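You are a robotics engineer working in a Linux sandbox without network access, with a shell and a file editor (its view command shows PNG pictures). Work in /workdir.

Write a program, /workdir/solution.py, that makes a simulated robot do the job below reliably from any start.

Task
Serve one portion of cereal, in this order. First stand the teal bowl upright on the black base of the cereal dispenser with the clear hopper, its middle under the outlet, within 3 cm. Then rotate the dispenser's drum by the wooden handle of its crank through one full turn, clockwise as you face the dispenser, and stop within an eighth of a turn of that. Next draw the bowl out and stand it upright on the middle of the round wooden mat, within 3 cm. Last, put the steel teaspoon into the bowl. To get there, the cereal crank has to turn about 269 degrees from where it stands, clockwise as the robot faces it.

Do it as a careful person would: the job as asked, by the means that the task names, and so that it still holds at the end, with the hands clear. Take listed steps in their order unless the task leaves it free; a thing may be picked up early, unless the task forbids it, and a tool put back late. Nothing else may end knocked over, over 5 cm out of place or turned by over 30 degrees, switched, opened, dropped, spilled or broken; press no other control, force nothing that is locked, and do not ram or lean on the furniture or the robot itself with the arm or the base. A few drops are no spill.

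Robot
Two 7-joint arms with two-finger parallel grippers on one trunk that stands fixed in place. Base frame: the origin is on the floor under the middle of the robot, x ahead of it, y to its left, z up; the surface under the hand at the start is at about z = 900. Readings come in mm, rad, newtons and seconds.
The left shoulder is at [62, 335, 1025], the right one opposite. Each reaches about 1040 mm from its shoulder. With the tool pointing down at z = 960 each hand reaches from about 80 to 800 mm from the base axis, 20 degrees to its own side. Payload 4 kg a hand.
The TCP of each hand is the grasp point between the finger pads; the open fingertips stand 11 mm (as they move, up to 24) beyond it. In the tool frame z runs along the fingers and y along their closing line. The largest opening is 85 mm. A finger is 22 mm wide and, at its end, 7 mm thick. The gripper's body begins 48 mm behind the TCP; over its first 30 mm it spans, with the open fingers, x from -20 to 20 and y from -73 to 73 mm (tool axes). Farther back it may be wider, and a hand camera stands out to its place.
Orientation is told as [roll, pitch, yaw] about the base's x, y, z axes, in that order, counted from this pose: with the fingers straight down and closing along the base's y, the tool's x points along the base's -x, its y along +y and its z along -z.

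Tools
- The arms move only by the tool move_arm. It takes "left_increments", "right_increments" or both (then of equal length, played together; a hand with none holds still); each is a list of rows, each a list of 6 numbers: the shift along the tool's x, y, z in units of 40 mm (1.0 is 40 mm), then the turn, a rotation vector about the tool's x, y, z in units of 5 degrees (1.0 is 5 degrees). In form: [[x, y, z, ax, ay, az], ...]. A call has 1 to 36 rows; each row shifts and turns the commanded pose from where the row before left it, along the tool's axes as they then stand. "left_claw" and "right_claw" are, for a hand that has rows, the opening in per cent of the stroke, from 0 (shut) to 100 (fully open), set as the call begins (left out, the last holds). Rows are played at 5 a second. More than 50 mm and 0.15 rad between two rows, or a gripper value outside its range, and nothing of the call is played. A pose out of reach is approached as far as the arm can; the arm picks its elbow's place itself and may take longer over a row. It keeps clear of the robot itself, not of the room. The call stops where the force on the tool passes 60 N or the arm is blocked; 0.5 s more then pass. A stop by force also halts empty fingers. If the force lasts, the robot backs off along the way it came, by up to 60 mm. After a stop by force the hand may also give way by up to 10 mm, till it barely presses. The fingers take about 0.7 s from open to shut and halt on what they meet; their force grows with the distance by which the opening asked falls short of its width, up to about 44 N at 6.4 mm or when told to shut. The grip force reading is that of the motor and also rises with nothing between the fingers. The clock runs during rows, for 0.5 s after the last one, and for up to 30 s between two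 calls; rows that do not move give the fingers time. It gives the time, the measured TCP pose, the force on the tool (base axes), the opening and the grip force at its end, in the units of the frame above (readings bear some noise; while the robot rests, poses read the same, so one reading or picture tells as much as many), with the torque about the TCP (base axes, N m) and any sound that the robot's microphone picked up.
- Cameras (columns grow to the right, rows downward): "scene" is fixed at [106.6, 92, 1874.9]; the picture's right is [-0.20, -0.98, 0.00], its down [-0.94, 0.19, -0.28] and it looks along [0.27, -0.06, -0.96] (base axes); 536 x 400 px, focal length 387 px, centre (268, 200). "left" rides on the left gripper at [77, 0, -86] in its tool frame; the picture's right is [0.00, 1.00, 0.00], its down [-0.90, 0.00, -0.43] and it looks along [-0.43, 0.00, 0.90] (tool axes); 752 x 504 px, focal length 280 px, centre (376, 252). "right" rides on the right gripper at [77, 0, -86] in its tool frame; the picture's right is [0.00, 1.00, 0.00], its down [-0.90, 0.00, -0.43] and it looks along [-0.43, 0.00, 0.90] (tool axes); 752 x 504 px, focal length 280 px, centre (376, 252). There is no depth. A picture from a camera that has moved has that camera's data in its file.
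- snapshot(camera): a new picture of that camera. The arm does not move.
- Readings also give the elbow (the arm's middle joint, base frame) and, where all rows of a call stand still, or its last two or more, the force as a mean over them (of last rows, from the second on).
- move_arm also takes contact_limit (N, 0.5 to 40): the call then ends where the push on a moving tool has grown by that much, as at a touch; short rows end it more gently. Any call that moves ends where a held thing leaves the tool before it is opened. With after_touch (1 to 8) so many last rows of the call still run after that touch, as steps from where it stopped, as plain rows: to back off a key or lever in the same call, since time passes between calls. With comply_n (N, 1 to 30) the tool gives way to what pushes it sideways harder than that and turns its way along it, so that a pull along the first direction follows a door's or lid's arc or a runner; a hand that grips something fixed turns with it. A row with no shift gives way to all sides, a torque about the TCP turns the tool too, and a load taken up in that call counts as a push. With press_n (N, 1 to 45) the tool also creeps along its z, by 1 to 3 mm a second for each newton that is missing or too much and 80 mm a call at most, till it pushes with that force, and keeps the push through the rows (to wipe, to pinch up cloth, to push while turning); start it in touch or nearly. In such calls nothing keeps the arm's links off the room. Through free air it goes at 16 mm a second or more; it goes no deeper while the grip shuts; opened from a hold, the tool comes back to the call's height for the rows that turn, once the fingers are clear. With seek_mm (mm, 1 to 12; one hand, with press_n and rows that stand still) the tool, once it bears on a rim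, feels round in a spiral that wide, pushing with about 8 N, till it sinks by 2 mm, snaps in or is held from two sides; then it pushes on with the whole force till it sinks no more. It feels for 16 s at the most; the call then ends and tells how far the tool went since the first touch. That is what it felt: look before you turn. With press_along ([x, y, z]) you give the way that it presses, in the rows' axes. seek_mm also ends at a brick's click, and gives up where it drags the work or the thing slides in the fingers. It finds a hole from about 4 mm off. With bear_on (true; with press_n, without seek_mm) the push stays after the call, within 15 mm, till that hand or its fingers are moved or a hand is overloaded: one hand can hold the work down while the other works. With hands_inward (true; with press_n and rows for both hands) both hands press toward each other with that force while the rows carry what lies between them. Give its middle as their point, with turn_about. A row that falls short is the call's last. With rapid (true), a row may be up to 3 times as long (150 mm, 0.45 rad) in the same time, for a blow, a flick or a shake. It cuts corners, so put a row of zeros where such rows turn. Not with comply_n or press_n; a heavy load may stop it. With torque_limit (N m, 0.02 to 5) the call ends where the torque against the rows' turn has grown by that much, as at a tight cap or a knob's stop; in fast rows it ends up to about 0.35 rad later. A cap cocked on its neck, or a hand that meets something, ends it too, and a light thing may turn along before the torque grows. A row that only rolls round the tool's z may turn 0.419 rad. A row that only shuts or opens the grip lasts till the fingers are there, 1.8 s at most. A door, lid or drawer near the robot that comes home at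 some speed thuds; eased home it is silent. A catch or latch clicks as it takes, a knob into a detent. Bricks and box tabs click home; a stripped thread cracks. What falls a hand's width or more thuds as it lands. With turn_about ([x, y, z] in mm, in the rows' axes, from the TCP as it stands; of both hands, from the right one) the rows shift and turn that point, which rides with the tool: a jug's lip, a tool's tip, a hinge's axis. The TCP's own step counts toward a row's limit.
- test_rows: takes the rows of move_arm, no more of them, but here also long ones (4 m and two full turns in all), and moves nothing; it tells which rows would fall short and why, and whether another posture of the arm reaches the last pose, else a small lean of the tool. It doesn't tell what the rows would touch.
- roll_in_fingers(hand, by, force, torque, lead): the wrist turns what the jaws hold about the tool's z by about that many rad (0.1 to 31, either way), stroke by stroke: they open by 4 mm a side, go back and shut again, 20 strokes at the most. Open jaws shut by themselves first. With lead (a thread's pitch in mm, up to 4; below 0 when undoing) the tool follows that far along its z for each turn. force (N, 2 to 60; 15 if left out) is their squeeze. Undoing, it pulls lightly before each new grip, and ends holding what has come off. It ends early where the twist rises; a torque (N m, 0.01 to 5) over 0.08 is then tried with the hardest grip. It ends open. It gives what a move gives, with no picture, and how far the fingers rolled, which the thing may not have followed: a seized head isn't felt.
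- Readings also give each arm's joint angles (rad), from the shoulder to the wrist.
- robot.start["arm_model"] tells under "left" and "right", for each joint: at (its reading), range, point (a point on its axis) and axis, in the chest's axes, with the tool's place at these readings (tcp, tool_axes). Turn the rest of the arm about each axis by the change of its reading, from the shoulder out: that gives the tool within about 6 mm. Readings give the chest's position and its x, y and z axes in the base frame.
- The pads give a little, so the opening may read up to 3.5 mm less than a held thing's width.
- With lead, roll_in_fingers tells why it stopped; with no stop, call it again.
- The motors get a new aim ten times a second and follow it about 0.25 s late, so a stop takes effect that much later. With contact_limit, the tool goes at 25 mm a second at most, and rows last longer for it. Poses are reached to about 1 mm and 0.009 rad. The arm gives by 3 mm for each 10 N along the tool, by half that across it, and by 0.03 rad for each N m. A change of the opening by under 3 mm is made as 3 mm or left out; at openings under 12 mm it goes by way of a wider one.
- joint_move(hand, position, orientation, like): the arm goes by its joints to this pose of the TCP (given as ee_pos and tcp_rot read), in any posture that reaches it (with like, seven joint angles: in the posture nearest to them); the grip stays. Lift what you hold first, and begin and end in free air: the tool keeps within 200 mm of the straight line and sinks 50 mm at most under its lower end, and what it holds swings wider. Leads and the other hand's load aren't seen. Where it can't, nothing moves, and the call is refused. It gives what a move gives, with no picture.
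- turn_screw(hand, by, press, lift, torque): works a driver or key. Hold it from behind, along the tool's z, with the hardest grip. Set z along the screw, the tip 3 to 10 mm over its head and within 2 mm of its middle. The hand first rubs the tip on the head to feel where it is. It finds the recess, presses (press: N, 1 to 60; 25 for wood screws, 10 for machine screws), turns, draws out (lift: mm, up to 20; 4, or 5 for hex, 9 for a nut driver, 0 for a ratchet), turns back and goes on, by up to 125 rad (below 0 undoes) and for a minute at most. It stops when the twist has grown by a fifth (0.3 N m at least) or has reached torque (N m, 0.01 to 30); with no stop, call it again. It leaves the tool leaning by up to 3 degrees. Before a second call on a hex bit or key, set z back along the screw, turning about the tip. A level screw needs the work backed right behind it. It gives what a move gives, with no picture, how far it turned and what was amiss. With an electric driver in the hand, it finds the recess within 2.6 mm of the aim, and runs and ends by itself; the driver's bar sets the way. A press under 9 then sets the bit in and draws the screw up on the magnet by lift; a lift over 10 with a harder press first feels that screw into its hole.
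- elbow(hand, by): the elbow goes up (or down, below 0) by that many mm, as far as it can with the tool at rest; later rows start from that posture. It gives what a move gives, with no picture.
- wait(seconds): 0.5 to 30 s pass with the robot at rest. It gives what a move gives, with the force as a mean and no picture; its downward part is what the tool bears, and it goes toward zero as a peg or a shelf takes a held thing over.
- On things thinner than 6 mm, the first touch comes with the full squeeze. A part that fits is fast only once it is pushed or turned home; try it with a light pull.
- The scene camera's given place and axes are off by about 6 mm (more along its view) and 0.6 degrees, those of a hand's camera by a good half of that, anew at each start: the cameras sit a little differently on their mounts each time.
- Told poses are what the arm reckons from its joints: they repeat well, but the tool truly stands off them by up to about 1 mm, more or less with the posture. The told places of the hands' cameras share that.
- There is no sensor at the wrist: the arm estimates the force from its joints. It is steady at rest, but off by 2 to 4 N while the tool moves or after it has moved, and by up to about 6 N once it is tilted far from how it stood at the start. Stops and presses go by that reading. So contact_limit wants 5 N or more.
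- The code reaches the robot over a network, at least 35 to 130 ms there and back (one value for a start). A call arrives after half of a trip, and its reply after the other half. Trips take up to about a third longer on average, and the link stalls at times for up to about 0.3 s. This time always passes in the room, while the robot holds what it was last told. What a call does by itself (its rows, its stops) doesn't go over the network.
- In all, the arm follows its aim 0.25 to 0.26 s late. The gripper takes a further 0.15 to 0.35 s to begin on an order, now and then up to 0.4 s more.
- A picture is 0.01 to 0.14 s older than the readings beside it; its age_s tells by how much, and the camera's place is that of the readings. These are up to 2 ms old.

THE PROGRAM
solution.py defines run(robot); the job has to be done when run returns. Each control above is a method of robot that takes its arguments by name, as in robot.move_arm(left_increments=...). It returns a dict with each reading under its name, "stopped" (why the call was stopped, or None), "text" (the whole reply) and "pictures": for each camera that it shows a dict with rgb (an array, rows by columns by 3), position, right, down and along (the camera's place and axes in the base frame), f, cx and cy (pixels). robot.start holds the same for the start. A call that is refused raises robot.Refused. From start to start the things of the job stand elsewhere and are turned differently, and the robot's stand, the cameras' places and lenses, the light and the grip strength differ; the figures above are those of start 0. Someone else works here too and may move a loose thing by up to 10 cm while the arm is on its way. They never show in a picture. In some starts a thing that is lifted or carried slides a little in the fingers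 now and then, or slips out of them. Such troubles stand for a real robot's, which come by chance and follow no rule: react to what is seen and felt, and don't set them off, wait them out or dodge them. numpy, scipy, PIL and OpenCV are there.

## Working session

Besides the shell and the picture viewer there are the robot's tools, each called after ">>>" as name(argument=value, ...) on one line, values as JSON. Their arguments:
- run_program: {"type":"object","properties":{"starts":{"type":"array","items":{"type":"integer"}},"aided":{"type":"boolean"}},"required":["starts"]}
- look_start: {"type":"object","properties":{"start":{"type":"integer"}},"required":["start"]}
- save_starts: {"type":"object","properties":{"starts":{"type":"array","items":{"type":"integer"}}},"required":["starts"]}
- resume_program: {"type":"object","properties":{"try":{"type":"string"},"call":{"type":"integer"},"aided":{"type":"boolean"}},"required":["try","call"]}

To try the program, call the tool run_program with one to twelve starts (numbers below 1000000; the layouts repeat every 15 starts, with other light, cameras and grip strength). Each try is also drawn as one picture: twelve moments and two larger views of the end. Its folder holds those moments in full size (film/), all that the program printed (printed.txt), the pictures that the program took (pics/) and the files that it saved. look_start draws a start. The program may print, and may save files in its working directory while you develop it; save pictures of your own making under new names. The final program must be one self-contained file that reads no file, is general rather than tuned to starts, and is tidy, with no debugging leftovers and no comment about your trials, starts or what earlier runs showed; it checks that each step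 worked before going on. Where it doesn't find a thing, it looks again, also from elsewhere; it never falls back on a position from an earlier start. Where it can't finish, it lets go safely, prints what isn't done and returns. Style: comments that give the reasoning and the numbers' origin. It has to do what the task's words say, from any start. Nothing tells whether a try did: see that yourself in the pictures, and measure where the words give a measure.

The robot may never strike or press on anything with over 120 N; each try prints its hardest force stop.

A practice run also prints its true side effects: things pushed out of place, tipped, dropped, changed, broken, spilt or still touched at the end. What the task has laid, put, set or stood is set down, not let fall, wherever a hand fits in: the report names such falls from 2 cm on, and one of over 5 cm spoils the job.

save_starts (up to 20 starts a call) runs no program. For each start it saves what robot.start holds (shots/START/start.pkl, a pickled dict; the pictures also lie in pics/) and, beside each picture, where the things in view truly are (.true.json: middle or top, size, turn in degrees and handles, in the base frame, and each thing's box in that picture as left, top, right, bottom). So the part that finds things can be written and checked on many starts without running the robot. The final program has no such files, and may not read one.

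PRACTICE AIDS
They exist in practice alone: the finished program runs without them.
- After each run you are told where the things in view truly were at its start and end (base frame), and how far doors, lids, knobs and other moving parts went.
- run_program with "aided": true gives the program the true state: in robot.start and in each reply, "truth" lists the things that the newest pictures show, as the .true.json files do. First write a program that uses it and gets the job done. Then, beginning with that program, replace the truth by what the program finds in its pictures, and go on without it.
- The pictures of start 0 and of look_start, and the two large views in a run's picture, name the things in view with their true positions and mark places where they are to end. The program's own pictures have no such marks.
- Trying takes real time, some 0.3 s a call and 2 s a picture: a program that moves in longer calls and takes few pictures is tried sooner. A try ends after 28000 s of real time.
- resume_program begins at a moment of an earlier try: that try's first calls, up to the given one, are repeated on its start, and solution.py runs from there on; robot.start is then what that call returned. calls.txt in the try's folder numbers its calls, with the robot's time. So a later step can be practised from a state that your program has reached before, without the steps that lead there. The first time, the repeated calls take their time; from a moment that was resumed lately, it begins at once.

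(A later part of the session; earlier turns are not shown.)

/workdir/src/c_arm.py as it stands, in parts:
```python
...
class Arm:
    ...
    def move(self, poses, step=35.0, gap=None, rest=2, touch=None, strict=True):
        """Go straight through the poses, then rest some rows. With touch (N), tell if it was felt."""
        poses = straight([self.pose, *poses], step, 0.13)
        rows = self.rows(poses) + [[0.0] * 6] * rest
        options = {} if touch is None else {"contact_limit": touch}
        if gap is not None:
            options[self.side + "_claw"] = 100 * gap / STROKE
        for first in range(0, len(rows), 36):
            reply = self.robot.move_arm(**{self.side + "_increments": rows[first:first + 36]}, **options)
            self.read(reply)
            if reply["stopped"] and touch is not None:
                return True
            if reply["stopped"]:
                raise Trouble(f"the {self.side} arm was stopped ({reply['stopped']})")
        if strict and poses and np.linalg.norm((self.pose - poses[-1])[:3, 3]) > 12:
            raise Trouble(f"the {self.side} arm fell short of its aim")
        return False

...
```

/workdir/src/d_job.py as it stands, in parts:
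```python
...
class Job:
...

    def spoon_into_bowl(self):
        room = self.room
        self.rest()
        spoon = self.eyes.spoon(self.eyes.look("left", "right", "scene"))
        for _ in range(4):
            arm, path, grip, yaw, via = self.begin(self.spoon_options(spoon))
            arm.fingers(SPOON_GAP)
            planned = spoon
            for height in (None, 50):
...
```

>>> run_program(starts=[16,17,18,20,21,22,23,24,25,26,27,29], aided=true)

```text
start 16: the program ran to its end; ended at 627 s after 308 calls; force stops 0; side effects: none; picture: runs/006_start16/film.png
truly, at the start (base frame, mm): cereal bowl middle [272.0, 15.0, 930.0], turned -175.0 degrees; spot under the cereal dispenser top [560.0, -36.0, 912.0], turned -90.0 degrees; cereal crank middle [488.0, -55.0, 1063.0], turned to 91.2 degrees (shut 0.0, open 360.0); trivet middle [288.0, 222.0, 905.0], turned -119.0 degrees; teaspoon middle [336.0, -135.0, 903.0], turned 1.0 degrees; crock spigot middle [419.0, -300.0, 1128.0], turned to 0.0 degrees (shut 0.0, open 70.0); water crock middle [549.0, -300.0, 1078.0], turned -90.0 degrees; sandwich press switch middle [439.0, 270.0, 928.0], turned to -7.0 degrees (shut -7.0, open 7.0); cereal dispenser middle [578.0, -36.0, 1080.0], turned -90.0 degrees; dish brush middle [240.0, -376.0, 920.0], turned 90.0 degrees; sandwich press plate middle [553.0, 380.0, 993.0], turned to -0.0 degrees (shut 0.0, open 100.0); sandwich press middle [576.0, 380.0, 934.0], turned -90.0 degrees; water cupboard drawer middle [409.0, -178.0, 771.0], slid to 0.0 (shut 0.0, open 406.0)
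truly, at the end (base frame, mm): cereal bowl middle [292.0, 216.0, 940.0], turned 179.0 degrees; spot under the cereal dispenser top [560.0, -36.0, 912.0], turned -90.0 degrees; cereal crank middle [488.0, -35.0, 1082.0], turned to 357.5 degrees (shut 0.0, open 360.0); trivet middle [288.0, 222.0, 905.0], turned -119.0 degrees; teaspoon middle [264.0, 219.0, 954.0], turned -4.0 degrees; crock spigot middle [419.0, -300.0, 1128.0], turned to 0.0 degrees (shut 0.0, open 70.0); water crock middle [549.0, -300.0, 1078.0], turned -90.0 degrees; dish brush middle [240.0, -376.0, 920.0], turned 90.0 degrees; sandwich press switch middle [439.0, 270.0, 928.0], turned to -7.0 degrees (shut -7.0, open 7.0); sandwich press plate middle [553.0, 380.0, 993.0], turned to -0.0 degrees (shut 0.0, open 100.0); measuring beaker middle [280.0, 524.0, 948.0], turned 90.0 degrees
truly, parts that move: cereal crank turns from 0 (shut) to 360 (open) degrees: 91.2 at the start, 91 to 357.5 on the way, 357.5 at the end; crock spigot turns from 0 (shut) to 70 (open) degrees: 0 at the start, 0 to 0 on the way, 0 at the end; sandwich press switch turns from -7 (shut) to 7 (open) degrees: -7 at the start, -7 to -7 on the way, -7 at the end; sandwich press plate turns from 0 (shut) to 100 (open) degrees: -0 at the start, -0 to -0 on the way, -0 at the end; water cupboard drawer slides from 0 (shut) to 406 (open) mm: 0 at the start, 0 to 0 on the way, 0 at the end; door-side garden louvre first slat turns from 0 (shut) to 76 (open) degrees: 35 at the start, 35 to 35 on the way, 35 at the end; door-side garden louvre second slat turns from 0 (shut) to 76 (open) degrees: 35 at the start, 35 to 35 on the way, 35 at the end; door-side garden louvre crank turns from 0 (shut) to 300 (open) degrees: 140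 at the start, 140 to 140 on the way, 140 at the end
The bowl stands 8 mm from the outlet.
The crank has turned 266 degrees.
The bowl stands 7 mm from the mat's middle.
Trying to put the spoon into the bowl: the fingers did not shut on the spoon's handle.
Trying to put the spoon into the bowl: the fingers did not shut on the spoon's handle.
Trying to put the spoon into the bowl: the left arm was stopped (stopped in row 5 (left hand): the held thing left the tool; the commanded pose is now the measured one).
Trying to put the spoon into the bowl: the fingers did not shut on the spoon's handle.
Trying to put the spoon into the bowl: the fingers did not shut on the spoon's handle.
Done.

start 17: the program ran to its end; ended at 432 s after 213 calls; force stops 0; side effects: none; picture: runs/006_start17/film.png
truly, at the start (base frame, mm): cereal bowl middle [431.0, 20.0, 930.0], turned -113.0 degrees; spot under the cereal dispenser top [698.0, -80.0, 912.0], turned -90.0 degrees; cereal crank middle [626.0, -98.0, 1063.0], turned to 91.2 degrees (shut 0.0, open 360.0); trivet middle [406.0, 315.0, 905.0], turned 179.0 degrees; teaspoon middle [361.0, -224.0, 903.0], turned -14.0 degrees; crock spigot middle [519.0, -400.0, 1128.0], turned to 0.0 degrees (shut 0.0, open 70.0); dish brush middle [378.0, -420.0, 920.0], turned 90.0 degrees; sandwich press switch middle [539.0, 170.0, 928.0], turned to -7.0 degrees (shut -7.0, open 7.0); water crock middle [649.0, -400.0, 1078.0], turned -90.0 degrees; sandwich press plate middle [653.0, 280.0, 993.0], turned to -0.0 degrees (shut 0.0, open 100.0); cereal dispenser middle [716.0, -80.0, 1080.0], turned -90.0 degrees; water cupboard drawer middle [509.0, -277.0, 771.0], slid to 0.0 (shut 0.0, open 406.0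)
truly, at the end (base frame, mm): cereal bowl middle [389.0, 319.0, 940.0], turned -65.0 degrees; spot under the cereal dispenser top [698.0, -80.0, 912.0], turned -90.0 degrees; cereal crank middle [626.0, -79.0, 1082.0], turned to 358.1 degrees (shut 0.0, open 360.0); trivet middle [406.0, 315.0, 905.0], turned 179.0 degrees; teaspoon middle [360.0, 323.0, 953.0], turned -12.0 degrees; crock spigot middle [519.0, -400.0, 1128.0], turned to 0.0 degrees (shut 0.0, open 70.0); dish brush middle [378.0, -420.0, 920.0], turned 90.0 degrees; measuring beaker middle [418.0, 480.0, 948.0], turned 90.0 degrees; water crock middle [649.0, -400.0, 1078.0], turned -90.0 degrees
truly, parts that move: cereal crank turns from 0 (shut) to 360 (open) degrees: 91.2 at the start, 91.2 to 358.1 on the way, 358.1 at the end; crock spigot turns from 0 (shut) to 70 (open) degrees: 0 at the start, 0 to 0 on the way, 0 at the end; sandwich press switch turns from -7 (shut) to 7 (open) degrees: -7 at the start, -7 to -7 on the way, -7 at the end; sandwich press plate turns from 0 (shut) to 100 (open) degrees: -0 at the start, -0 to -0 on the way, -0 at the end; water cupboard drawer slides from 0 (shut) to 406 (open) mm: 0 at the start, 0 to 0 on the way, 0 at the end; snack cupboard drawer slides from 0 (shut) to 406 (open) mm: 0 at the start, 0 to 0 on the way, 0 at the end; corner garden louvre crank turns from 0 (shut) to 300 (open) degrees: 140 at the start, 140 to 140 on the way, 140 at the end; door-side garden louvre third slat turns from 0 (shut) to 76 (open) degrees: 35 at the start, 35 to 35 on the way, 35 at the end
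The bowl stands 9 mm from the outlet.
The crank has turned 267 degrees.
The bowl stands 17 mm from the mat's middle.
Trying to put the spoon into the bowl: the fingers did not shut on the spoon's handle.
Done.

start 18: the program ran to its end; ended at 384 s after 192 calls; force stops 0; side effects: none; picture: runs/006_start18/film.png
truly, at the start (base frame, mm): cereal bowl middle [532.0, -49.0, 930.0], turned 93.0 degrees; spot under the cereal dispenser top [742.0, -80.0, 912.0], turned -90.0 degrees; cereal crank middle [670.0, -98.0, 1063.0], turned to 91.2 degrees (shut 0.0, open 360.0); trivet middle [418.0, 142.0, 905.0], turned -64.0 degrees; teaspoon middle [581.0, -233.0, 903.0], turned 160.0 degrees; crock spigot middle [569.0, -400.0, 1128.0], turned to 0.0 degrees (shut 0.0, open 70.0); dish brush middle [422.0, -420.0, 920.0], turned 90.0 degrees; sandwich press switch middle [589.0, 170.0, 928.0], turned to -7.0 degrees (shut -7.0, open 7.0); water crock middle [699.0, -400.0, 1078.0], turned -90.0 degrees; cereal dispenser middle [760.0, -80.0, 1080.0], turned -90.0 degrees; sandwich press plate middle [703.0, 280.0, 993.0], turned to -0.0 degrees (shut 0.0, open 100.0); water cupboard drawer middle [559.0, -277.0, 771.0], slid to 0.0 (shut 0.0, open 406.0)
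truly, at the end (base frame, mm): cereal bowl middle [417.0, 148.0, 940.0], turned 103.0 degrees; spot under the cereal dispenser top [742.0, -80.0, 912.0], turned -90.0 degrees; cereal crank middle [670.0, -79.0, 1082.0], turned to 359.1 degrees (shut 0.0, open 360.0); trivet middle [418.0, 142.0, 905.0], turned -64.0 degrees; teaspoon middle [444.0, 139.0, 952.0], turned 159.0 degrees; crock spigot middle [569.0, -400.0, 1128.0], turned to 0.0 degrees (shut 0.0, open 70.0); dish brush middle [422.0, -420.0, 920.0], turned 90.0 degrees; measuring beaker middle [462.0, 480.0, 948.0], turned 90.0 degrees
truly, parts that move: cereal crank turns from 0 (shut) to 360 (open) degrees: 91.2 at the start, 91.2 to 359.1 on the way, 359.1 at the end; crock spigot turns from 0 (shut) to 70 (open) degrees: 0 at the start, 0 to 0 on the way, 0 at the end; sandwich press switch turns from -7 (shut) to 7 (open) degrees: -7 at the start, -7 to -7 on the way, -7 at the end; sandwich press plate turns from 0 (shut) to 100 (open) degrees: -0 at the start, -0 to -0 on the way, -0 at the end; water cupboard drawer slides from 0 (shut) to 406 (open) mm: 0 at the start, 0 to 0 on the way, 0 at the end; door-side garden louvre second slat turns from 0 (shut) to 76 (open) degrees: 35 at the start, 35 to 35 on the way, 35 at the end; door-side garden louvre first slat turns from 0 (shut) to 76 (open) degrees: 35 at the start, 35 to 35 on the way, 35 at the end; corner garden louvre crank turns from 0 (shut) to 300 (open) degrees: 140 at the start, 140 to 140 on the way, 140 at the end
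The bowl stands 9 mm from the outlet.
The crank has turned 268 degrees.
The bowl stands 6 mm from the mat's middle.
Done.

start 20: the program ran to its end; ended at 506 s after 253 calls; force stops 0; side effects: none; picture: runs/006_start20/film.png
truly, at the start (base frame, mm): cereal bowl middle [285.0, 70.0, 930.0], turned -122.0 degrees; spot under the cereal dispenser top [597.0, -80.0, 912.0], turned -90.0 degrees; cereal crank middle [525.0, -99.0, 1063.0], turned to 91.2 degrees (shut 0.0, open 360.0); trivet middle [281.0, 315.0, 905.0], turned -67.0 degrees; teaspoon middle [240.0, -193.0, 903.0], turned 58.0 degrees; crock spigot middle [419.0, -400.0, 1128.0], turned to 0.0 degrees (shut 0.0, open 70.0); water crock middle [549.0, -400.0, 1078.0], turned -90.0 degrees; sandwich press switch middle [439.0, 170.0, 928.0], turned to -7.0 degrees (shut -7.0, open 7.0); sandwich press plate middle [553.0, 280.0, 993.0], turned to -0.0 degrees (shut 0.0, open 100.0); cereal dispenser middle [615.0, -80.0, 1080.0], turned -90.0 degrees; dish brush middle [277.0, -420.0, 920.0], turned 90.0 degrees; sandwich press middle [576.0, 280.0, 934.0], turned -90.0 degrees; water cupboard drawer middle [409.0, -278.0, 771.0], slid to 0.0 (shut 0.0, open 406.0); measuring beaker middle [317.0, 480.0, 948.0], turned 90.0 degrees
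truly, at the end (base frame, mm): cereal bowl middle [290.0, 310.0, 940.0], turned -108.0 degrees; spot under the cereal dispenser top [597.0, -80.0, 912.0], turned -90.0 degrees; cereal crank middle [525.0, -80.0, 1082.0], turned to 358.3 degrees (shut 0.0, open 360.0); trivet middle [281.0, 315.0, 905.0], turned -67.0 degrees; teaspoon middle [279.0, 281.0, 954.0], turned 68.0 degrees; crock spigot middle [419.0, -400.0, 1128.0], turned to 0.0 degrees (shut 0.0, open 70.0); water crock middle [549.0, -400.0, 1078.0], turned -90.0 degrees; sandwich press plate middle [553.0, 280.0, 993.0], turned to -0.0 degrees (shut 0.0, open 100.0); dish brush middle [277.0, -420.0, 920.0], turned 90.0 degrees; measuring beaker middle [317.0, 480.0, 948.0], turned 90.0 degrees; sandwich press middle [576.0, 280.0, 934.0], turned -90.0 degrees
truly, parts that move: cereal crank turns from 0 (shut) to 360 (open) degrees: 91.2 at the start, 91.2 to 358.3 on the way, 358.3 at the end; crock spigot turns from 0 (shut) to 70 (open) degrees: 0 at the start, 0 to 0 on the way, 0 at the end; sandwich press switch turns from -7 (shut) to 7 (open) degrees: -7 at the start, -7 to -7 on the way, -7 at the end; sandwich press plate turns from 0 (shut) to 100 (open) degrees: -0 at the start, -0 to -0 on the way, -0 at the end; water cupboard drawer slides from 0 (shut) to 406 (open) mm: 0 at the start, 0 to 0 on the way, 0 at the end; corner garden louvre crank turns from 0 (shut) to 300 (open) degrees: 140 at the start, 140 to 140 on the way, 140 at the end; door-side garden louvre second slat turns from 0 (shut) to 76 (open) degrees: 35 at the start, 35 to 35 on the way, 35 at the end; door-side garden louvre first slat turns from 0 (shut) to 76 (open) degrees: 35 at the start, 35 to 35 on the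 way, 35 at the end
The bowl stands 4 mm from the outlet.
The crank has turned 267 degrees.
The bowl stands 10 mm from the mat's middle.
Trying to put the spoon into the bowl: the left arm was stopped (stopped in row 13 (left hand): the held thing left the tool; the commanded pose is now the measured one).
Trying to put the spoon into the bowl: the fingers did not shut on the spoon's handle.
Trying to put the spoon into the bowl: the fingers did not shut on the spoon's handle.
Done.

start 21: the program ran to its end; ended at 374 s after 188 calls; force stops 0; side effects: none; picture: runs/006_start21/film.png
truly, at the start (base frame, mm): cereal bowl middle [576.0, 21.0, 930.0], turned -47.0 degrees; spot under the cereal dispenser top [783.0, -151.0, 912.0], turned -135.0 degrees; cereal crank middle [719.0, -113.0, 1063.0], turned to 91.2 degrees (shut 0.0, open 360.0); trivet middle [711.0, 136.0, 905.0], turned -39.0 degrees; teaspoon middle [517.0, -137.0, 903.0], turned 31.0 degrees; crock spigot middle [508.0, -226.0, 1128.0], turned to 0.0 degrees (shut 0.0, open 70.0); dish brush middle [316.0, -165.0, 920.0], turned 45.0 degrees; water crock middle [600.0, -318.0, 1078.0], turned -135.0 degrees
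truly, at the end (base frame, mm): cereal bowl middle [709.0, 134.0, 940.0], turned -51.0 degrees; cereal crank middle [733.0, -99.0, 1082.0], turned to 356.9 degrees (shut 0.0, open 360.0); trivet middle [711.0, 136.0, 905.0], turned -39.0 degrees; teaspoon middle [724.0, 159.0, 953.0], turned -119.0 degrees; crock spigot middle [508.0, -226.0, 1128.0], turned to 0.0 degrees (shut 0.0, open 70.0); water crock middle [600.0, -318.0, 1078.0], turned -135.0 degrees; dish brush middle [316.0, -165.0, 920.0], turned 45.0 degrees
truly, parts that move: cereal crank turns from 0 (shut) to 360 (open) degrees: 91.2 at the start, 90.8 to 356.9 on the way, 356.9 at the end; crock spigot turns from 0 (shut) to 70 (open) degrees: 0 at the start, 0 to 0 on the way, 0 at the end; left code dial turns from 0 (shut) to 300 (open) degrees: 0 at the start, 0 to 0 on the way, 0 at the end; sandwich press switch turns from -7 (shut) to 7 (open) degrees: -7 at the start, -7 to -7 on the way, -7 at the end; water cupboard drawer slides from 0 (shut) to 406 (open) mm: 0 at the start, 0 to 0 on the way, 0 at the end; door-side garden louvre crank turns from 0 (shut) to 300 (open) degrees: 140 at the start, 140 to 140 on the way, 140 at the end; sandwich press plate turns from 0 (shut) to 100 (open) degrees: -0 at the start, -0 to -0 on the way, -0 at the end; key box door turns from 0 (shut) to 110 (open) degrees: 0 at the start, 0 to 0 on the way, 0 at the end
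The bowl stands 8 mm from the outlet.
The crank has turned 266 degrees.
The bowl stands 3 mm from the mat's middle.
Done.

start 22: the program crashed; ended at 60 s after 18 calls; force stops 0; side effects: none; picture: runs/006_start22/film.png
truly, at the start (base frame, mm): cereal bowl middle [356.0, 48.0, 930.0], turned 0.0 degrees; spot under the cereal dispenser top [660.0, -146.0, 912.0], turned -90.0 degrees; cereal crank middle [588.0, -165.0, 1063.0], turned to 91.2 degrees (shut 0.0, open 360.0); trivet middle [399.0, 274.0, 905.0], turned -78.0 degrees; teaspoon middle [328.0, -206.0, 903.0], turned 79.0 degrees; sandwich press switch middle [539.0, 70.0, 928.0], turned to -7.0 degrees (shut -7.0, open 7.0); sandwich press plate middle [653.0, 180.0, 993.0], turned to -0.0 degrees (shut 0.0, open 100.0); crock spigot middle [519.0, -500.0, 1128.0], turned to 0.0 degrees (shut 0.0, open 70.0); sandwich press middle [676.0, 180.0, 934.0], turned -90.0 degrees; cereal dispenser middle [678.0, -146.0, 1080.0], turned -90.0 degrees; dish brush middle [340.0, -486.0, 920.0], turned 90.0 degrees; measuring beaker middle [380.0, 414.0, 948.0], turned 90.0 degrees
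truly, at the end (base frame, mm): cereal bowl middle [356.0, 48.0, 930.0], turned 0.0 degrees; spot under the cereal dispenser top [660.0, -146.0, 912.0], turned -90.0 degrees; cereal crank middle [588.0, -165.0, 1063.0], turned to 91.2 degrees (shut 0.0, open 360.0); trivet middle [399.0, 274.0, 905.0], turned -78.0 degrees; teaspoon middle [328.0, -206.0, 903.0], turned 79.0 degrees; crock spigot middle [519.0, -500.0, 1128.0], turned to 0.0 degrees (shut 0.0, open 70.0); measuring beaker middle [380.0, 414.0, 948.0], turned 90.0 degrees; dish brush middle [340.0, -486.0, 920.0], turned 90.0 degrees; ice maker button middle [453.0, 540.0, 995.0], slid to -0.0 (shut 0.0, open 4.0); ice maker lid middle [553.0, 600.0, 1146.0], turned to -0.0 degrees (shut 0.0, open 88.0)
truly, parts that move: cereal crank turns from 0 (shut) to 360 (open) degrees: 91.2 at the start, 91.2 to 91.2 on the way, 91.2 at the end; sandwich press switch turns from -7 (shut) to 7 (open) degrees: -7 at the start, -7 to -7 on the way, -7 at the end; sandwich press plate turns from 0 (shut) to 100 (open) degrees: -0 at the start, -0 to -0 on the way, -0 at the end; crock spigot turns from 0 (shut) to 70 (open) degrees: 0 at the start, 0 to 0 on the way, 0 at the end; ice maker button slides from 0 (shut) to 4 (open) mm: -0 at the start, -0 to -0 on the way, -0 at the end; ice maker lid turns from 0 (shut) to 88 (open) degrees: -0 at the start, -0 to -0 on the way, -0 at the end
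Traceback (most recent call last):
  File "solution.py", line 1000, in run
    def run(robot): _run(Spy(robot))
                    ~~~~^^^^^^^^^^^^
  File "solution.py", line 961, in run
    step()
    ~~~~^^
  File "solution.py", line 562, in survey
    room.crock, room.press = eyes.crock(views), eyes.press(views)
                             ~~~~~~~~~~^^^^^^^
  File "solution.py", line 136, in crock
    t=s.T['water crock']; return standing(*t['centre'][:2],900,radians(t['yaw']+90))@shift(31,0,0)
      ~~~^^^^^^^^^^^^^^^
KeyError: 'water crock'

start 23: the program ran to its end; ended at 406 s after 191 calls; force stops 0; side effects: none; picture: runs/006_start23/film.png
truly, at the start (base frame, mm): cereal bowl middle [343.0, -101.0, 930.0], turned -138.0 degrees; spot under the cereal dispenser top [610.0, -158.0, 912.0], turned -90.0 degrees; cereal crank middle [538.0, -176.0, 1063.0], turned to 91.2 degrees (shut 0.0, open 360.0); trivet middle [314.0, 189.0, 905.0], turned 26.0 degrees; teaspoon middle [397.0, -269.0, 903.0], turned -6.0 degrees; sandwich press switch middle [489.0, 120.0, 928.0], turned to -7.0 degrees (shut -7.0, open 7.0); water crock middle [599.0, -450.0, 1078.0], turned -90.0 degrees; dish brush middle [290.0, -498.0, 920.0], turned 90.0 degrees; sandwich press plate middle [603.0, 230.0, 993.0], turned to -0.0 degrees (shut 0.0, open 100.0); cereal dispenser middle [628.0, -158.0, 1080.0], turned -90.0 degrees; sandwich press middle [626.0, 230.0, 934.0], turned -90.0 degrees; measuring beaker middle [330.0, 402.0, 948.0], turned 90.0 degrees; water cupboard drawer middle [459.0, -327.0, 771.0], slid to 0.0 (shut 0.0, open 406.0)
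truly, at the end (base frame, mm): cereal bowl middle [314.0, 190.0, 940.0], turned -116.0 degrees; spot under the cereal dispenser top [610.0, -158.0, 912.0], turned -90.0 degrees; cereal crank middle [538.0, -157.0, 1082.0], turned to 358.3 degrees (shut 0.0, open 360.0); trivet middle [314.0, 189.0, 905.0], turned 26.0 degrees; teaspoon middle [291.0, 206.0, 953.0], turned -36.0 degrees; crock spigot middle [469.0, -450.0, 1128.0], turned to 0.0 degrees (shut 0.0, open 70.0); measuring beaker middle [330.0, 402.0, 948.0], turned 90.0 degrees; water crock middle [599.0, -450.0, 1078.0], turned -90.0 degrees; dish brush middle [290.0, -498.0, 920.0], turned 90.0 degrees; sandwich press plate middle [603.0, 230.0, 993.0], turned to -0.0 degrees (shut 0.0, open 100.0); ice maker lid middle [503.0, 650.0, 1146.0], turned to -0.0 degrees (shut 0.0, open 88.0); ice maker button middle [403.0, 590.0, 995.0], slid to -0.0 (shut 0.0, open 4.0); sandwich press switch middle [489.0, 120.0, 928.0], turned to -7.0 degrees (shut -7.0, open 7.0)
truly, parts that move: cereal crank turns from 0 (shut) to 360 (open) degrees: 91.2 at the start, 91.2 to 358.3 on the way, 358.3 at the end; sandwich press switch turns from -7 (shut) to 7 (open) degrees: -7 at the start, -7 to -7 on the way, -7 at the end; sandwich press plate turns from 0 (shut) to 100 (open) degrees: -0 at the start, -0 to -0 on the way, -0 at the end; water cupboard drawer slides from 0 (shut) to 406 (open) mm: 0 at the start, 0 to 0 on the way, 0 at the end; ice maker lid turns from 0 (shut) to 88 (open) degrees: -0 at the start, -0 to -0 on the way, -0 at the end; ice maker button slides from 0 (shut) to 4 (open) mm: -0 at the start, -0 to -0 on the way, -0 at the end; crock spigot turns from 0 (shut) to 70 (open) degrees: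 0 at the start, 0 to 0 on the way, 0 at the end; door-side garden louvre second slat turns from 0 (shut) to 76 (open) degrees: 35 at the start, 35 to 35 on the way, 35 at the end
The bowl stands 7 mm from the outlet.
The crank has turned 267 degrees.
The bowl stands 1 mm from the mat's middle.
Done.

start 24: the program ran to its end; ended at 445 s after 225 calls; force stops 0; side effects: teaspoon was let fall 3 cm into its place; picture: runs/006_start24/film.png
truly, at the start (base frame, mm): cereal bowl middle [387.0, -85.0, 930.0], turned -81.0 degrees; spot under the cereal dispenser top [630.0, -80.0, 912.0], turned -90.0 degrees; cereal crank middle [558.0, -99.0, 1063.0], turned to 91.2 degrees (shut 0.0, open 360.0); trivet middle [366.0, 224.0, 905.0], turned 2.0 degrees; teaspoon middle [416.0, -317.0, 903.0], turned 9.0 degrees; cereal dispenser middle [648.0, -80.0, 1080.0], turned -90.0 degrees; sandwich press switch middle [539.0, 170.0, 928.0], turned to -7.0 degrees (shut -7.0, open 7.0); dish brush middle [310.0, -420.0, 920.0], turned 90.0 degrees; water crock middle [649.0, -400.0, 1078.0], turned -90.0 degrees; sandwich press plate middle [653.0, 280.0, 993.0], turned to -0.0 degrees (shut 0.0, open 100.0); sandwich press middle [676.0, 280.0, 934.0], turned -90.0 degrees; water cupboard drawer middle [509.0, -278.0, 771.0], slid to 0.0 (shut 0.0, open 406.0)
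truly, at the end (base frame, mm): cereal bowl middle [366.0, 224.0, 940.0], turned -81.0 degrees; spot under the cereal dispenser top [630.0, -80.0, 912.0], turned -90.0 degrees; cereal crank middle [558.0, -80.0, 1082.0], turned to 359.5 degrees (shut 0.0, open 360.0); trivet middle [366.0, 224.0, 905.0], turned 2.0 degrees; teaspoon middle [330.0, 230.0, 951.0], turned -39.0 degrees; crock spigot middle [519.0, -400.0, 1128.0], turned to 0.0 degrees (shut 0.0, open 70.0); dish brush middle [310.0, -420.0, 920.0], turned 90.0 degrees; measuring beaker middle [350.0, 480.0, 948.0], turned 90.0 degrees; water crock middle [649.0, -400.0, 1078.0], turned -90.0 degrees
truly, parts that move: cereal crank turns from 0 (shut) to 360 (open) degrees: 91.2 at the start, 91.2 to 359.5 on the way, 359.5 at the end; sandwich press switch turns from -7 (shut) to 7 (open) degrees: -7 at the start, -7 to -7 on the way, -7 at the end; sandwich press plate turns from 0 (shut) to 100 (open) degrees: -0 at the start, -0 to -0 on the way, -0 at the end; water cupboard drawer slides from 0 (shut) to 406 (open) mm: 0 at the start, 0 to 0 on the way, 0 at the end; crock spigot turns from 0 (shut) to 70 (open) degrees: 0 at the start, 0 to 0 on the way, 0 at the end; door-side garden louvre third slat turns from 0 (shut) to 76 (open) degrees: 35 at the start, 35 to 35 on the way, 35 at the end; door-side garden louvre second slat turns from 0 (shut) to 76 (open) degrees: 35 at the start, 35 to 35 on the way, 35 at the end; door-side garden louvre first slat turns from 0 (shut) to 76 (open) degrees: 35 at the start, 35 to 35 on the way, 35 at the end
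The bowl stands 7 mm from the outlet.
The crank has turned 268 degrees.
The bowl stands 0 mm from the mat's middle.
Trying to put the spoon into the bowl: the fingers did not shut on the spoon's handle.
Done.

start 25: the program ran to its end; ended at 425 s after 208 calls; force stops 0; side effects: none; picture: runs/006_start25/film.png
truly, at the start (base frame, mm): cereal bowl middle [374.0, -9.0, 930.0], turned -179.0 degrees; spot under the cereal dispenser top [610.0, -73.0, 912.0], turned -90.0 degrees; cereal crank middle [538.0, -92.0, 1063.0], turned to 91.2 degrees (shut 0.0, open 360.0); trivet middle [336.0, 280.0, 905.0], turned 80.0 degrees; teaspoon middle [437.0, -234.0, 903.0], turned 36.0 degrees; sandwich press switch middle [489.0, 120.0, 928.0], turned to -7.0 degrees (shut -7.0, open 7.0); crock spigot middle [469.0, -450.0, 1128.0], turned to 0.0 degrees (shut 0.0, open 70.0); sandwich press plate middle [603.0, 230.0, 993.0], turned to -0.0 degrees (shut 0.0, open 100.0); cereal dispenser middle [628.0, -73.0, 1080.0], turned -90.0 degrees; dish brush middle [290.0, -413.0, 920.0], turned 90.0 degrees; sandwich press middle [626.0, 230.0, 934.0], turned -90.0 degrees; water crock middle [599.0, -450.0, 1078.0], turned -90.0 degrees
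truly, at the end (base frame, mm): cereal bowl middle [335.0, 280.0, 940.0], turned 161.0 degrees; spot under the cereal dispenser top [610.0, -73.0, 912.0], turned -90.0 degrees; cereal crank middle [538.0, -72.0, 1082.0], turned to 357.7 degrees (shut 0.0, open 360.0); trivet middle [336.0, 280.0, 905.0], turned 79.0 degrees; teaspoon middle [319.0, 300.0, 951.0], turned -54.0 degrees; dish brush middle [290.0, -413.0, 920.0], turned 90.0 degrees; measuring beaker middle [330.0, 487.0, 948.0], turned 90.0 degrees; water crock middle [599.0, -450.0, 1078.0], turned -90.0 degrees; sandwich press plate middle [603.0, 230.0, 993.0], turned to -0.0 degrees (shut 0.0, open 100.0); sandwich press switch middle [489.0, 120.0, 928.0], turned to -7.0 degrees (shut -7.0, open 7.0)
truly, parts that move: cereal crank turns from 0 (shut) to 360 (open) degrees: 91.2 at the start, 91.2 to 357.7 on the way, 357.7 at the end; sandwich press switch turns from -7 (shut) to 7 (open) degrees: -7 at the start, -7 to -7 on the way, -7 at the end; crock spigot turns from 0 (shut) to 70 (open) degrees: 0 at the start, 0 to 0 on the way, 0 at the end; sandwich press plate turns from 0 (shut) to 100 (open) degrees: -0 at the start, -0 to -0 on the way, -0 at the end; ice maker lid turns from 0 (shut) to 88 (open) degrees: -0 at the start, -0 to -0 on the way, -0 at the end; ice maker button slides from 0 (shut) to 4 (open) mm: -0 at the start, -0 to -0 on the way, -0 at the end; door-side garden louvre second slat turns from 0 (shut) to 76 (open) degrees: 35 at the start, 35 to 35 on the way, 35 at the end; door-side garden louvre first slat turns from 0 (shut) to 76 (open) degrees: 35 at the start, 35 to 35 on the way, 35 at the end
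The bowl stands 8 mm from the outlet.
The crank has turned 266 degrees.
The bowl stands 1 mm from the mat's middle.
Done.

start 26: the program ran to its end; ended at 312 s after 176 calls; force stops 0; side effects: none; picture: runs/006_start26/film.png
truly, at the start (base frame, mm): cereal bowl middle [501.0, -120.0, 930.0], turned -93.0 degrees; spot under the cereal dispenser top [710.0, -158.0, 912.0], turned -90.0 degrees; cereal crank middle [638.0, -176.0, 1063.0], turned to 91.2 degrees (shut 0.0, open 360.0); trivet middle [421.0, 118.0, 905.0], turned -3.0 degrees; teaspoon middle [370.0, -180.0, 903.0], turned -89.0 degrees; crock spigot middle [569.0, -450.0, 1128.0], turned to 0.0 degrees (shut 0.0, open 70.0); sandwich press switch middle [589.0, 120.0, 928.0], turned to -7.0 degrees (shut -7.0, open 7.0); dish brush middle [390.0, -498.0, 920.0], turned 90.0 degrees; cereal dispenser middle [728.0, -158.0, 1080.0], turned -90.0 degrees; sandwich press plate middle [703.0, 230.0, 993.0], turned to -0.0 degrees (shut 0.0, open 100.0); water crock middle [699.0, -450.0, 1078.0], turned -90.0 degrees; sandwich press middle [726.0, 230.0, 934.0], turned -90.0 degrees; water cupboard drawer middle [559.0, -327.0, 771.0], slid to 0.0 (shut 0.0, open 406.0)
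truly, at the end (base frame, mm): cereal bowl middle [703.0, -158.0, 942.0], turned -123.0 degrees; cereal crank middle [638.0, -157.0, 1082.0], turned to 358.0 degrees (shut 0.0, open 360.0); trivet middle [421.0, 118.0, 905.0], turned -3.0 degrees; teaspoon middle [370.0, -180.0, 903.0], turned -89.0 degrees; measuring beaker middle [430.0, 402.0, 948.0], turned 90.0 degrees
truly, parts that move: cereal crank turns from 0 (shut) to 360 (open) degrees: 91.2 at the start, 91.2 to 358 on the way, 358 at the end; crock spigot turns from 0 (shut) to 70 (open) degrees: 0 at the start, 0 to 0 on the way, 0 at the end; sandwich press switch turns from -7 (shut) to 7 (open) degrees: -7 at the start, -7 to -7 on the way, -7 at the end; sandwich press plate turns from 0 (shut) to 100 (open) degrees: -0 at the start, -0 to -0 on the way, -0 at the end; water cupboard drawer slides from 0 (shut) to 406 (open) mm: 0 at the start, 0 to 0 on the way, 0 at the end; snack cupboard drawer slides from 0 (shut) to 406 (open) mm: 0 at the start, 0 to 0 on the way, 0 at the end; ice maker lid turns from 0 (shut) to 88 (open) degrees: -0 at the start, -0 to -0 on the way, -0 at the end; door-side garden louvre first slat turns from 0 (shut) to 76 (open) degrees: 35 at the start, 35 to 35 on the way, 35 at the end
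The bowl stands 7 mm from the outlet.
The crank has turned 267 degrees.
Trying to stand the bowl on the mat: the right arm cannot swing there (it found no way there; nothing moved).
Trying to stand the bowl on the mat: the right arm cannot swing there (it found no way there; nothing moved).
Trying to stand the bowl on the mat: the right arm cannot swing there (it found no way there; nothing moved).
Trying to stand the bowl on the mat: the right arm cannot swing there (it found no way there; nothing moved).
Trying to stand the bowl on the mat: the right arm cannot swing there (it found no way there; nothing moved).
Trying to stand the bowl on the mat: the right arm cannot swing there (it found no way there; nothing moved).
Not done: stand the bowl on the mat; put the spoon into the bowl

start 27: the program crashed; ended at 60 s after 19 calls; force stops 0; side effects: none; picture: runs/006_start27/film.png
truly, at the start (base frame, mm): cereal bowl middle [545.0, -147.0, 930.0], turned -58.0 degrees; spot under the cereal dispenser top [760.0, -161.0, 912.0], turned -90.0 degrees; cereal crank middle [688.0, -180.0, 1063.0], turned to 91.2 degrees (shut 0.0, open 360.0); trivet middle [517.0, 115.0, 905.0], turned -127.0 degrees; teaspoon middle [525.0, -328.0, 903.0], turned -98.0 degrees; sandwich press switch middle [639.0, 120.0, 928.0], turned to -7.0 degrees (shut -7.0, open 7.0); crock spigot middle [619.0, -450.0, 1128.0], turned to 0.0 degrees (shut 0.0, open 70.0); dish brush middle [440.0, -501.0, 920.0], turned 90.0 degrees; measuring beaker middle [480.0, 399.0, 948.0], turned 90.0 degrees
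truly, at the end (base frame, mm): cereal bowl middle [545.0, -147.0, 930.0], turned -58.0 degrees; spot under the cereal dispenser top [760.0, -161.0, 912.0], turned -90.0 degrees; cereal crank middle [688.0, -180.0, 1063.0], turned to 91.2 degrees (shut 0.0, open 360.0); trivet middle [517.0, 115.0, 905.0], turned -127.0 degrees; teaspoon middle [525.0, -328.0, 903.0], turned -98.0 degrees; crock spigot middle [619.0, -450.0, 1128.0], turned to 0.0 degrees (shut 0.0, open 70.0); measuring beaker middle [480.0, 399.0, 948.0], turned 90.0 degrees; dish brush middle [440.0, -501.0, 920.0], turned 90.0 degrees
truly, parts that move: cereal crank turns from 0 (shut) to 360 (open) degrees: 91.2 at the start, 91.2 to 91.2 on the way, 91.2 at the end; sandwich press switch turns from -7 (shut) to 7 (open) degrees: -7 at the start, -7 to -7 on the way, -7 at the end; crock spigot turns from 0 (shut) to 70 (open) degrees: 0 at the start, 0 to 0 on the way, 0 at the end
Traceback (most recent call last):
  File "solution.py", line 1000, in run
    def run(robot): _run(Spy(robot))
                    ~~~~^^^^^^^^^^^^
  File "solution.py", line 961, in run
    step()
    ~~~~^^
  File "solution.py", line 562, in survey
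    room.crock, room.press = eyes.crock(views), eyes.press(views)
                             ~~~~~~~~~~^^^^^^^
  File "solution.py", line 136, in crock
    t=s.T['water crock']; return standing(*t['centre'][:2],900,radians(t['yaw']+90))@shift(31,0,0)
      ~~~^^^^^^^^^^^^^^^
KeyError: 'water crock'

start 29: the program crashed; ended at 61 s after 18 calls; force stops 0; side effects: none; picture: runs/006_start29/film.png
truly, at the start (base frame, mm): cereal bowl middle [513.0, 53.0, 930.0], turned 83.0 degrees; spot under the cereal dispenser top [760.0, -53.0, 912.0], turned -90.0 degrees; cereal crank middle [688.0, -72.0, 1063.0], turned to 91.2 degrees (shut 0.0, open 360.0); trivet middle [510.0, 265.0, 905.0], turned -175.0 degrees; teaspoon middle [530.0, -407.0, 903.0], turned 107.0 degrees; crock spigot middle [619.0, -300.0, 1128.0], turned to 0.0 degrees (shut 0.0, open 70.0); dish brush middle [440.0, -393.0, 920.0], turned 90.0 degrees; sandwich press switch middle [639.0, 270.0, 928.0], turned to -7.0 degrees (shut -7.0, open 7.0)
truly, at the end (base frame, mm): cereal bowl middle [513.0, 53.0, 930.0], turned 83.0 degrees; spot under the cereal dispenser top [760.0, -53.0, 912.0], turned -90.0 degrees; cereal crank middle [688.0, -72.0, 1063.0], turned to 91.2 degrees (shut 0.0, open 360.0); trivet middle [510.0, 265.0, 905.0], turned -175.0 degrees; teaspoon middle [530.0, -407.0, 903.0], turned 107.0 degrees; crock spigot middle [619.0, -300.0, 1128.0], turned to 0.0 degrees (shut 0.0, open 70.0); dish brush middle [440.0, -393.0, 920.0], turned 90.0 degrees
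truly, parts that move: cereal crank turns from 0 (shut) to 360 (open) degrees: 91.2 at the start, 91.2 to 91.2 on the way, 91.2 at the end; crock spigot turns from 0 (shut) to 70 (open) degrees: 0 at the start, 0 to 0 on the way, 0 at the end; sandwich press switch turns from -7 (shut) to 7 (open) degrees: -7 at the start, -7 to -7 on the way, -7 at the end
Traceback (most recent call last):
  File "solution.py", line 1000, in run
    def run(robot): _run(Spy(robot))
                    ~~~~^^^^^^^^^^^^
  File "solution.py", line 961, in run
    step()
    ~~~~^^
  File "solution.py", line 562, in survey
    room.crock, room.press = eyes.crock(views), eyes.press(views)
                             ~~~~~~~~~~^^^^^^^
  File "solution.py", line 136, in crock
    t=s.T['water crock']; return standing(*t['centre'][:2],900,radians(t['yaw']+90))@shift(31,0,0)
      ~~~^^^^^^^^^^^^^^^
KeyError: 'water crock'
```

```bash
cd /workdir; f(){ sed -n '/STEP put the spoon/,$p' runs/006_start$1/log.txt | grep -v "joint_move\|test " | sed 's/move_arm //; s/real [0-9]* //; s/ q \[[^]]*\]//; s/(. bowl[^)]*)//; s/(.spoon.,/sp/; s/spoon_into_bowl//; s/: the force on.*//' | grep -v "snap \(scene\|right\)\|withdraw" | cut -c1-130; }; f 16 | head -90
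```

```text
STEP put the spoon into the bowl
157 snap left  sp [336.0, -135.0, 903.0], 0)
163  fingers left t 332.5 [330.2, -135.3, 1033.5] F [-0.8, -0.2, -0.6] gap 26.9  
164 snap left  sp [336.0, -135.0, 903.0], 0)
165 run  left t 334.1 [329.1, -134.8, 974.6] F [0.1, 0.3, -1.3] gap 26.9  
166 snap left  sp [336.0, -135.0, 903.0], 0)
167 run  left t 335.7 [330.8, -135.1, 932.8] F [-0.8, 0.3, -0.1] gap 26.9  
168 run  left t 338.2 [330.2, -135.1, 924.1] F [0.1, 0.7, 0.5] gap 26.9  stopped in row 10 (left hand)
touch True 0.10000000000002274
169 run  left t 339.2 [329.8, -135.1, 925.2] F [0.1, 0.4, -0.9] gap 26.9  
170  fingers left t 341.5 [330.1, -135.4, 927.2] F [0.2, 0.9, 2.5] gap 0.0  
171 snap left  sp [336.0, -135.0, 903.0], 0)
172  fingers left t 343.7 [330.1, -136.1, 927.2] F [0.5, -0.1, 2.2] gap 19.9  
TROUBLE the fingers did not shut on the spoon's handle
STEP put the spoon into the bowl
176 snap left  sp [336.0, -127.0, 903.0], 0)
183  fingers left t 373.5 [330.2, -126.8, 1034.1] F [0.6, 0.5, -0.3] gap 27.9  
184 snap left  sp [336.0, -127.0, 903.0], 0)
185 run  left t 375.1 [330.0, -126.3, 973.7] F [0.3, -0.6, 0.1] gap 27.9  
186 snap left  sp [336.0, -127.0, 903.0], 0)
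187 run  left t 376.7 [329.8, -127.1, 932.9] F [0.1, 0.0, -0.5] gap 27.9  
188 run  left t 379.2 [330.1, -127.4, 923.9] F [0.4, 1.6, -0.1] gap 27.9  stopped in row 10 (left hand)
touch True -0.10000000000002274
189 run  left t 380.2 [329.9, -127.5, 924.9] F [0.3, 1.4, -0.8] gap 27.9  
190  fingers left t 382.5 [329.9, -127.5, 924.9] F [0.2, 1.2, -1.0] gap 0.0  
191 snap left  sp [367.0, -174.0, 903.0], 0)
192  fingers left t 384.7 [329.9, -127.5, 924.9] F [0.3, 1.4, -0.8] gap 19.9  
TROUBLE the fingers did not shut on the spoon's handle
STEP put the spoon into the bowl
196 snap left  sp [367.0, -174.0, 903.0], 0)
205  fingers left t 417.2 [360.9, -173.2, 1033.9] F [-0.2, 0.8, -0.3] gap 27.9  
206 snap left  sp [367.0, -174.0, 903.0], 0)
207 run  left t 418.8 [361.6, -173.8, 973.5] F [0.2, 0.2, -1.3] gap 27.9  
208 snap left  sp [367.0, -174.0, 903.0], 0)
209 run  left t 420.4 [360.7, -173.4, 933.0] F [-0.9, 0.0, 0.0] gap 27.9  
210 run  left t 422.9 [360.9, -173.4, 924.0] F [0.1, 0.6, 1.6] gap 27.9  stopped in row 10 (left hand)
touch True 0.0
211 run  left t 423.9 [360.9, -173.7, 925.0] F [0.0, 0.3, 0.6] gap 27.9  
212  fingers left t 426.2 [360.9, -173.7, 925.1] F [0.0, 0.5, 0.9] gap 9.7  
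213 snap left  sp [367.0, -174.0, 903.0], 0)
214 run  left t 427.5 [360.9, -173.2, 948.6] F [0.3, 0.8, -0.4] gap 0.0  stopped in row 5 (left hand): the held thing left the too
215  fingers left t 429.7 [360.8, -173.3, 948.5] F [0.2, 1.1, -0.7] gap 19.9  
TROUBLE the left arm was stopped (stopped in row 5 (left hand): the held thing left the tool; the commanded pose is now the measur
STEP put the spoon into the bowl
222 snap left  sp [366.0, -181.0, 903.0], 0)
230  fingers left t 467.1 [360.0, -180.9, 1034.2] F [0.3, -0.3, 0.1] gap 27.9  
231 snap left  sp [366.0, -181.0, 903.0], 0)
232 run  left t 468.7 [359.8, -179.9, 973.6] F [-0.6, 0.6, -0.3] gap 27.9  
233 snap left  sp [366.0, -181.0, 903.0], 0)
234 run  left t 470.3 [360.5, -179.8, 933.0] F [-0.2, -0.3, -0.3] gap 27.9  
235 run  left t 472.9 [360.5, -181.1, 923.9] F [0.2, -0.5, 0.0] gap 27.9  stopped in row 10 (left hand)
touch True -0.10000000000002274
236 run  left t 473.8 [360.5, -181.2, 925.4] F [0.1, -0.8, -0.4] gap 27.9  
237  fingers left t 476.0 [360.9, -181.3, 927.2] F [0.5, -0.5, 3.3] gap 0.0  
238 snap left  sp [366.0, -181.0, 903.0], 0)
239  fingers left t 478.2 [360.5, -181.3, 927.2] F [0.9, -1.8, 3.3] gap 19.9  
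TROUBLE the fingers did not shut on the spoon's handle
STEP put the spoon into the bowl
245 snap left  sp [367.0, -174.0, 903.0], 0)
253  fingers left t 515.2 [360.8, -173.8, 1034.0] F [-0.2, 0.7, -0.1] gap 27.9  
254 snap left  sp [367.0, -174.0, 903.0], 0)
255 run  left t 516.8 [361.6, -173.1, 974.4] F [-0.2, 0.0, -0.2] gap 27.9  
256 snap left  sp [367.0, -174.0, 903.0], 0)
257 run  left t 518.4 [360.8, -172.9, 932.9] F [0.4, 0.2, -1.0] gap 27.9  
258 run  left t 520.8 [361.3, -174.0, 924.1] F [-0.3, 0.1, 0.9] gap 27.9  stopped in row 10 (left hand)
touch True 0.10000000000002274
259 run  left t 521.8 [361.1, -174.1, 925.3] F [-0.1, 0.0, 0.0] gap 27.9  
260  fingers left t 524.3 [361.0, -174.3, 927.1] F [0.3, -0.6, 3.2] gap 0.0  
261 snap left  sp [367.0, -174.0, 903.0], 0)
262  fingers left t 526.7 [361.0, -175.1, 927.3] F [0.0, -1.8, 3.6] gap 19.5  
TROUBLE the fingers did not shut on the spoon's handle
STEP put the spoon into the bowl
268 snap left  sp [367.0, -167.0, 903.0], 0)
277  fingers left t 564.5 [360.8, -166.2, 1034.0] F [1.0, -0.1, 0.0] gap 27.9  
278 snap left  sp [367.0, -167.0, 903.0], 0)
279 run  left t 566.0 [361.3, -167.2, 973.8] F [-1.2, -0.1, -0.5] gap 27.9  
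280 snap left  sp [367.0, -167.0, 903.0], 0)
281 run  left t 567.6 [361.4, -166.3, 933.7] F [-0.1, 1.1, -0.3] gap 27.9  
282 run  left t 570.3 [360.9, -166.2, 924.0] F [-0.2, 1.0, 0.1] gap 27.9  stopped in row 10 (left hand)
touch True 0.0
283 run  left t 571.2 [361.0, -166.1, 925.1] F [-0.5, 0.7, -0.8] gap 27.9  
284  fingers left t 573.5 [360.9, -166.2, 925.2] F [-0.5, 0.7, -0.4] gap 9.7  
285 snap left  sp [367.0, -167.0, 903.0], 0)
286 run  left t 576.0 [361.0, -166.2, 968.9] F [-0.3, 0.3, -0.2] gap 9.7  
287 snap left  sp [367.0, -167.0, 947.0], 0)
289 run  left t 582.2 [267.2, 217.1, 1034.8] F [-0.2, -0.7, -1.0] gap 9.7  
290 snap left  sp [261.0, 218.0, 1013.0], 30)
292 run  left t 586.5 [267.9, 218.1, 978.3] F [-1.4, 0.3, -0.1] gap 9.7  
293  fingers left t 588.6 [268.0, 218.2, 978.3] F [-1.4, 0.2, -0.5] gap 19.9  
295 snap left  sp [263.0, 219.0, 954.0], 26)
```

```bash
cd /workdir; grep -B4 -m1 REFUSED runs/006_start26/log.txt | cut -c1-260; for s in 16 17 18 20 21 23 24 25 26; do echo == $s; python3 - $s <<'E'
import json,sys
last={}
for l in open(f'/workdir/runs/006_start{sys.argv[1]}/views.jsonl'):
    d=json.loads(l)
    for t in d['truth']:
        if t['name'] in('cereal bowl','trivet','cereal dispenser','teaspoon','dish brush'):
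            v=(t['centre'],t.get('tilt'))
            if t['name'] in last and max(abs(a-b) for a,b in zip(v[0],last[t['name']][0]))>3 and t['name']!='teaspoon': print(d['n'],t['name'][-4:],[int(x) for x in v[0]],v[1],end='; ')
            last[t['name']]=v
print()
E
done
```

```text
127 snap left (' bowl', [703.0, -158.0, 942.0], 0) ('spoon', [370.0, -180.0, 903.0], 0)
128 snap right (' bowl', [703.0, -158.0, 942.0], 0) ('spoon', [370.0, -180.0, 903.0], 0)
129 snap scene (' bowl', [703.0, -158.0, 942.0], 0) ('spoon', [370.0, -180.0, 903.0], 0)
130 joint_move move_bowl begin right t 280.0 real 720 [442.1, -14.6, 1374.7] F [0.5, -1.7, 0.2] gap 30.1 q [0.0, -0.0, -0.2, 1.3, -0.8, 1.2, -1.1] dq 0.10 
131 joint_move REFUSED it found no way there; nothing moved
== 16
45 bowl [270, 14, 949] 1; 47 bowl [375, -33, 957] 16; 52 bowl [544, -33, 956] 16; 68 bowl [552, -35, 942] 0; 134 bowl [546, -43, 957] 16; 136 bowl [379, -44, 956] 16; 141 bowl [291, 218, 951] 3; 154 bowl [292, 216, 940] 0; 
== 17
47 bowl [429, 23, 949] 2; 49 bowl [515, -72, 957] 15; 54 bowl [684, -72, 957] 16; 68 bowl [690, -77, 942] 0; 121 bowl [685, -67, 954] 14; 123 bowl [517, -66, 954] 14; 125 bowl [346, 35, 947] 2; 130 bowl [388, 319, 947] 2; 139 bowl [389, 319, 940] 0; 
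== 18
41 bowl [555, 40, 930] 0; 62 bowl [553, 43, 949] 2; 64 bowl [559, -74, 957] 16; 69 bowl [727, -73, 955] 16; 82 bowl [734, -77, 942] 0; 133 bowl [728, -67, 956] 16; 135 bowl [561, -67, 956] 16; 140 bowl [417, 148, 948] 3; 149 bowl [417, 148, 940] 0; 
== 20
51 bowl [284, 69, 949] 1; 53 bowl [414, -76, 955] 16; 58 bowl [586, -77, 952] 16; 74 bowl [593, -79, 942] 0; 138 bowl [586, -85, 956] 16; 140 bowl [420, -90, 954] 16; 142 bowl [292, 25, 948] 4; 147 bowl [288, 311, 947] 5; 157 bowl [290, 310, 940] 0; 
== 21
48 bowl [574, 21, 950] 1; 50 bowl [656, -19, 958] 16; 55 bowl [774, -138, 958] 16; 67 bowl [778, -145, 942] 0; 130 bowl [773, -138, 956] 15; 132 bowl [655, -19, 955] 15; 137 bowl [709, 134, 949] 1; 147 bowl [709, 134, 940] 0; 
== 23
49 bowl [343, -100, 949] 1; 51 bowl [427, -153, 956] 16; 56 bowl [596, -152, 956] 15; 72 bowl [603, -156, 942] 0; 134 bowl [596, -149, 956] 15; 136 bowl [427, -150, 954] 15; 141 bowl [312, 191, 948] 0; 152 bowl [314, 190, 940] 0; 
== 24
47 bowl [386, -84, 950] 1; 49 bowl [447, -75, 956] 15; 54 bowl [615, -76, 957] 16; 70 bowl [623, -79, 942] 0; 135 bowl [616, -84, 955] 15; 137 bowl [447, -84, 954] 16; 142 bowl [367, 222, 950] 0; 152 bowl [366, 224, 940] 0; 
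== 25
50 bowl [374, -10, 949] 1; 52 bowl [426, -68, 956] 16; 57 bowl [595, -69, 957] 15; 73 bowl [602, -73, 942] 0; 140 bowl [594, -78, 955] 15; 142 bowl [427, -77, 955] 15; 144 bowl [299, 37, 949] 0; 149 bowl [335, 280, 949] 1; 159 bowl [335, 280, 940] 0; 
== 26
40 bowl [494, -61, 930] 0; 59 bowl [494, -61, 948] 1; 61 bowl [527, -155, 957] 16; 66 bowl [696, -156, 957] 16; 81 bowl [703, -158, 942] 0; 
```

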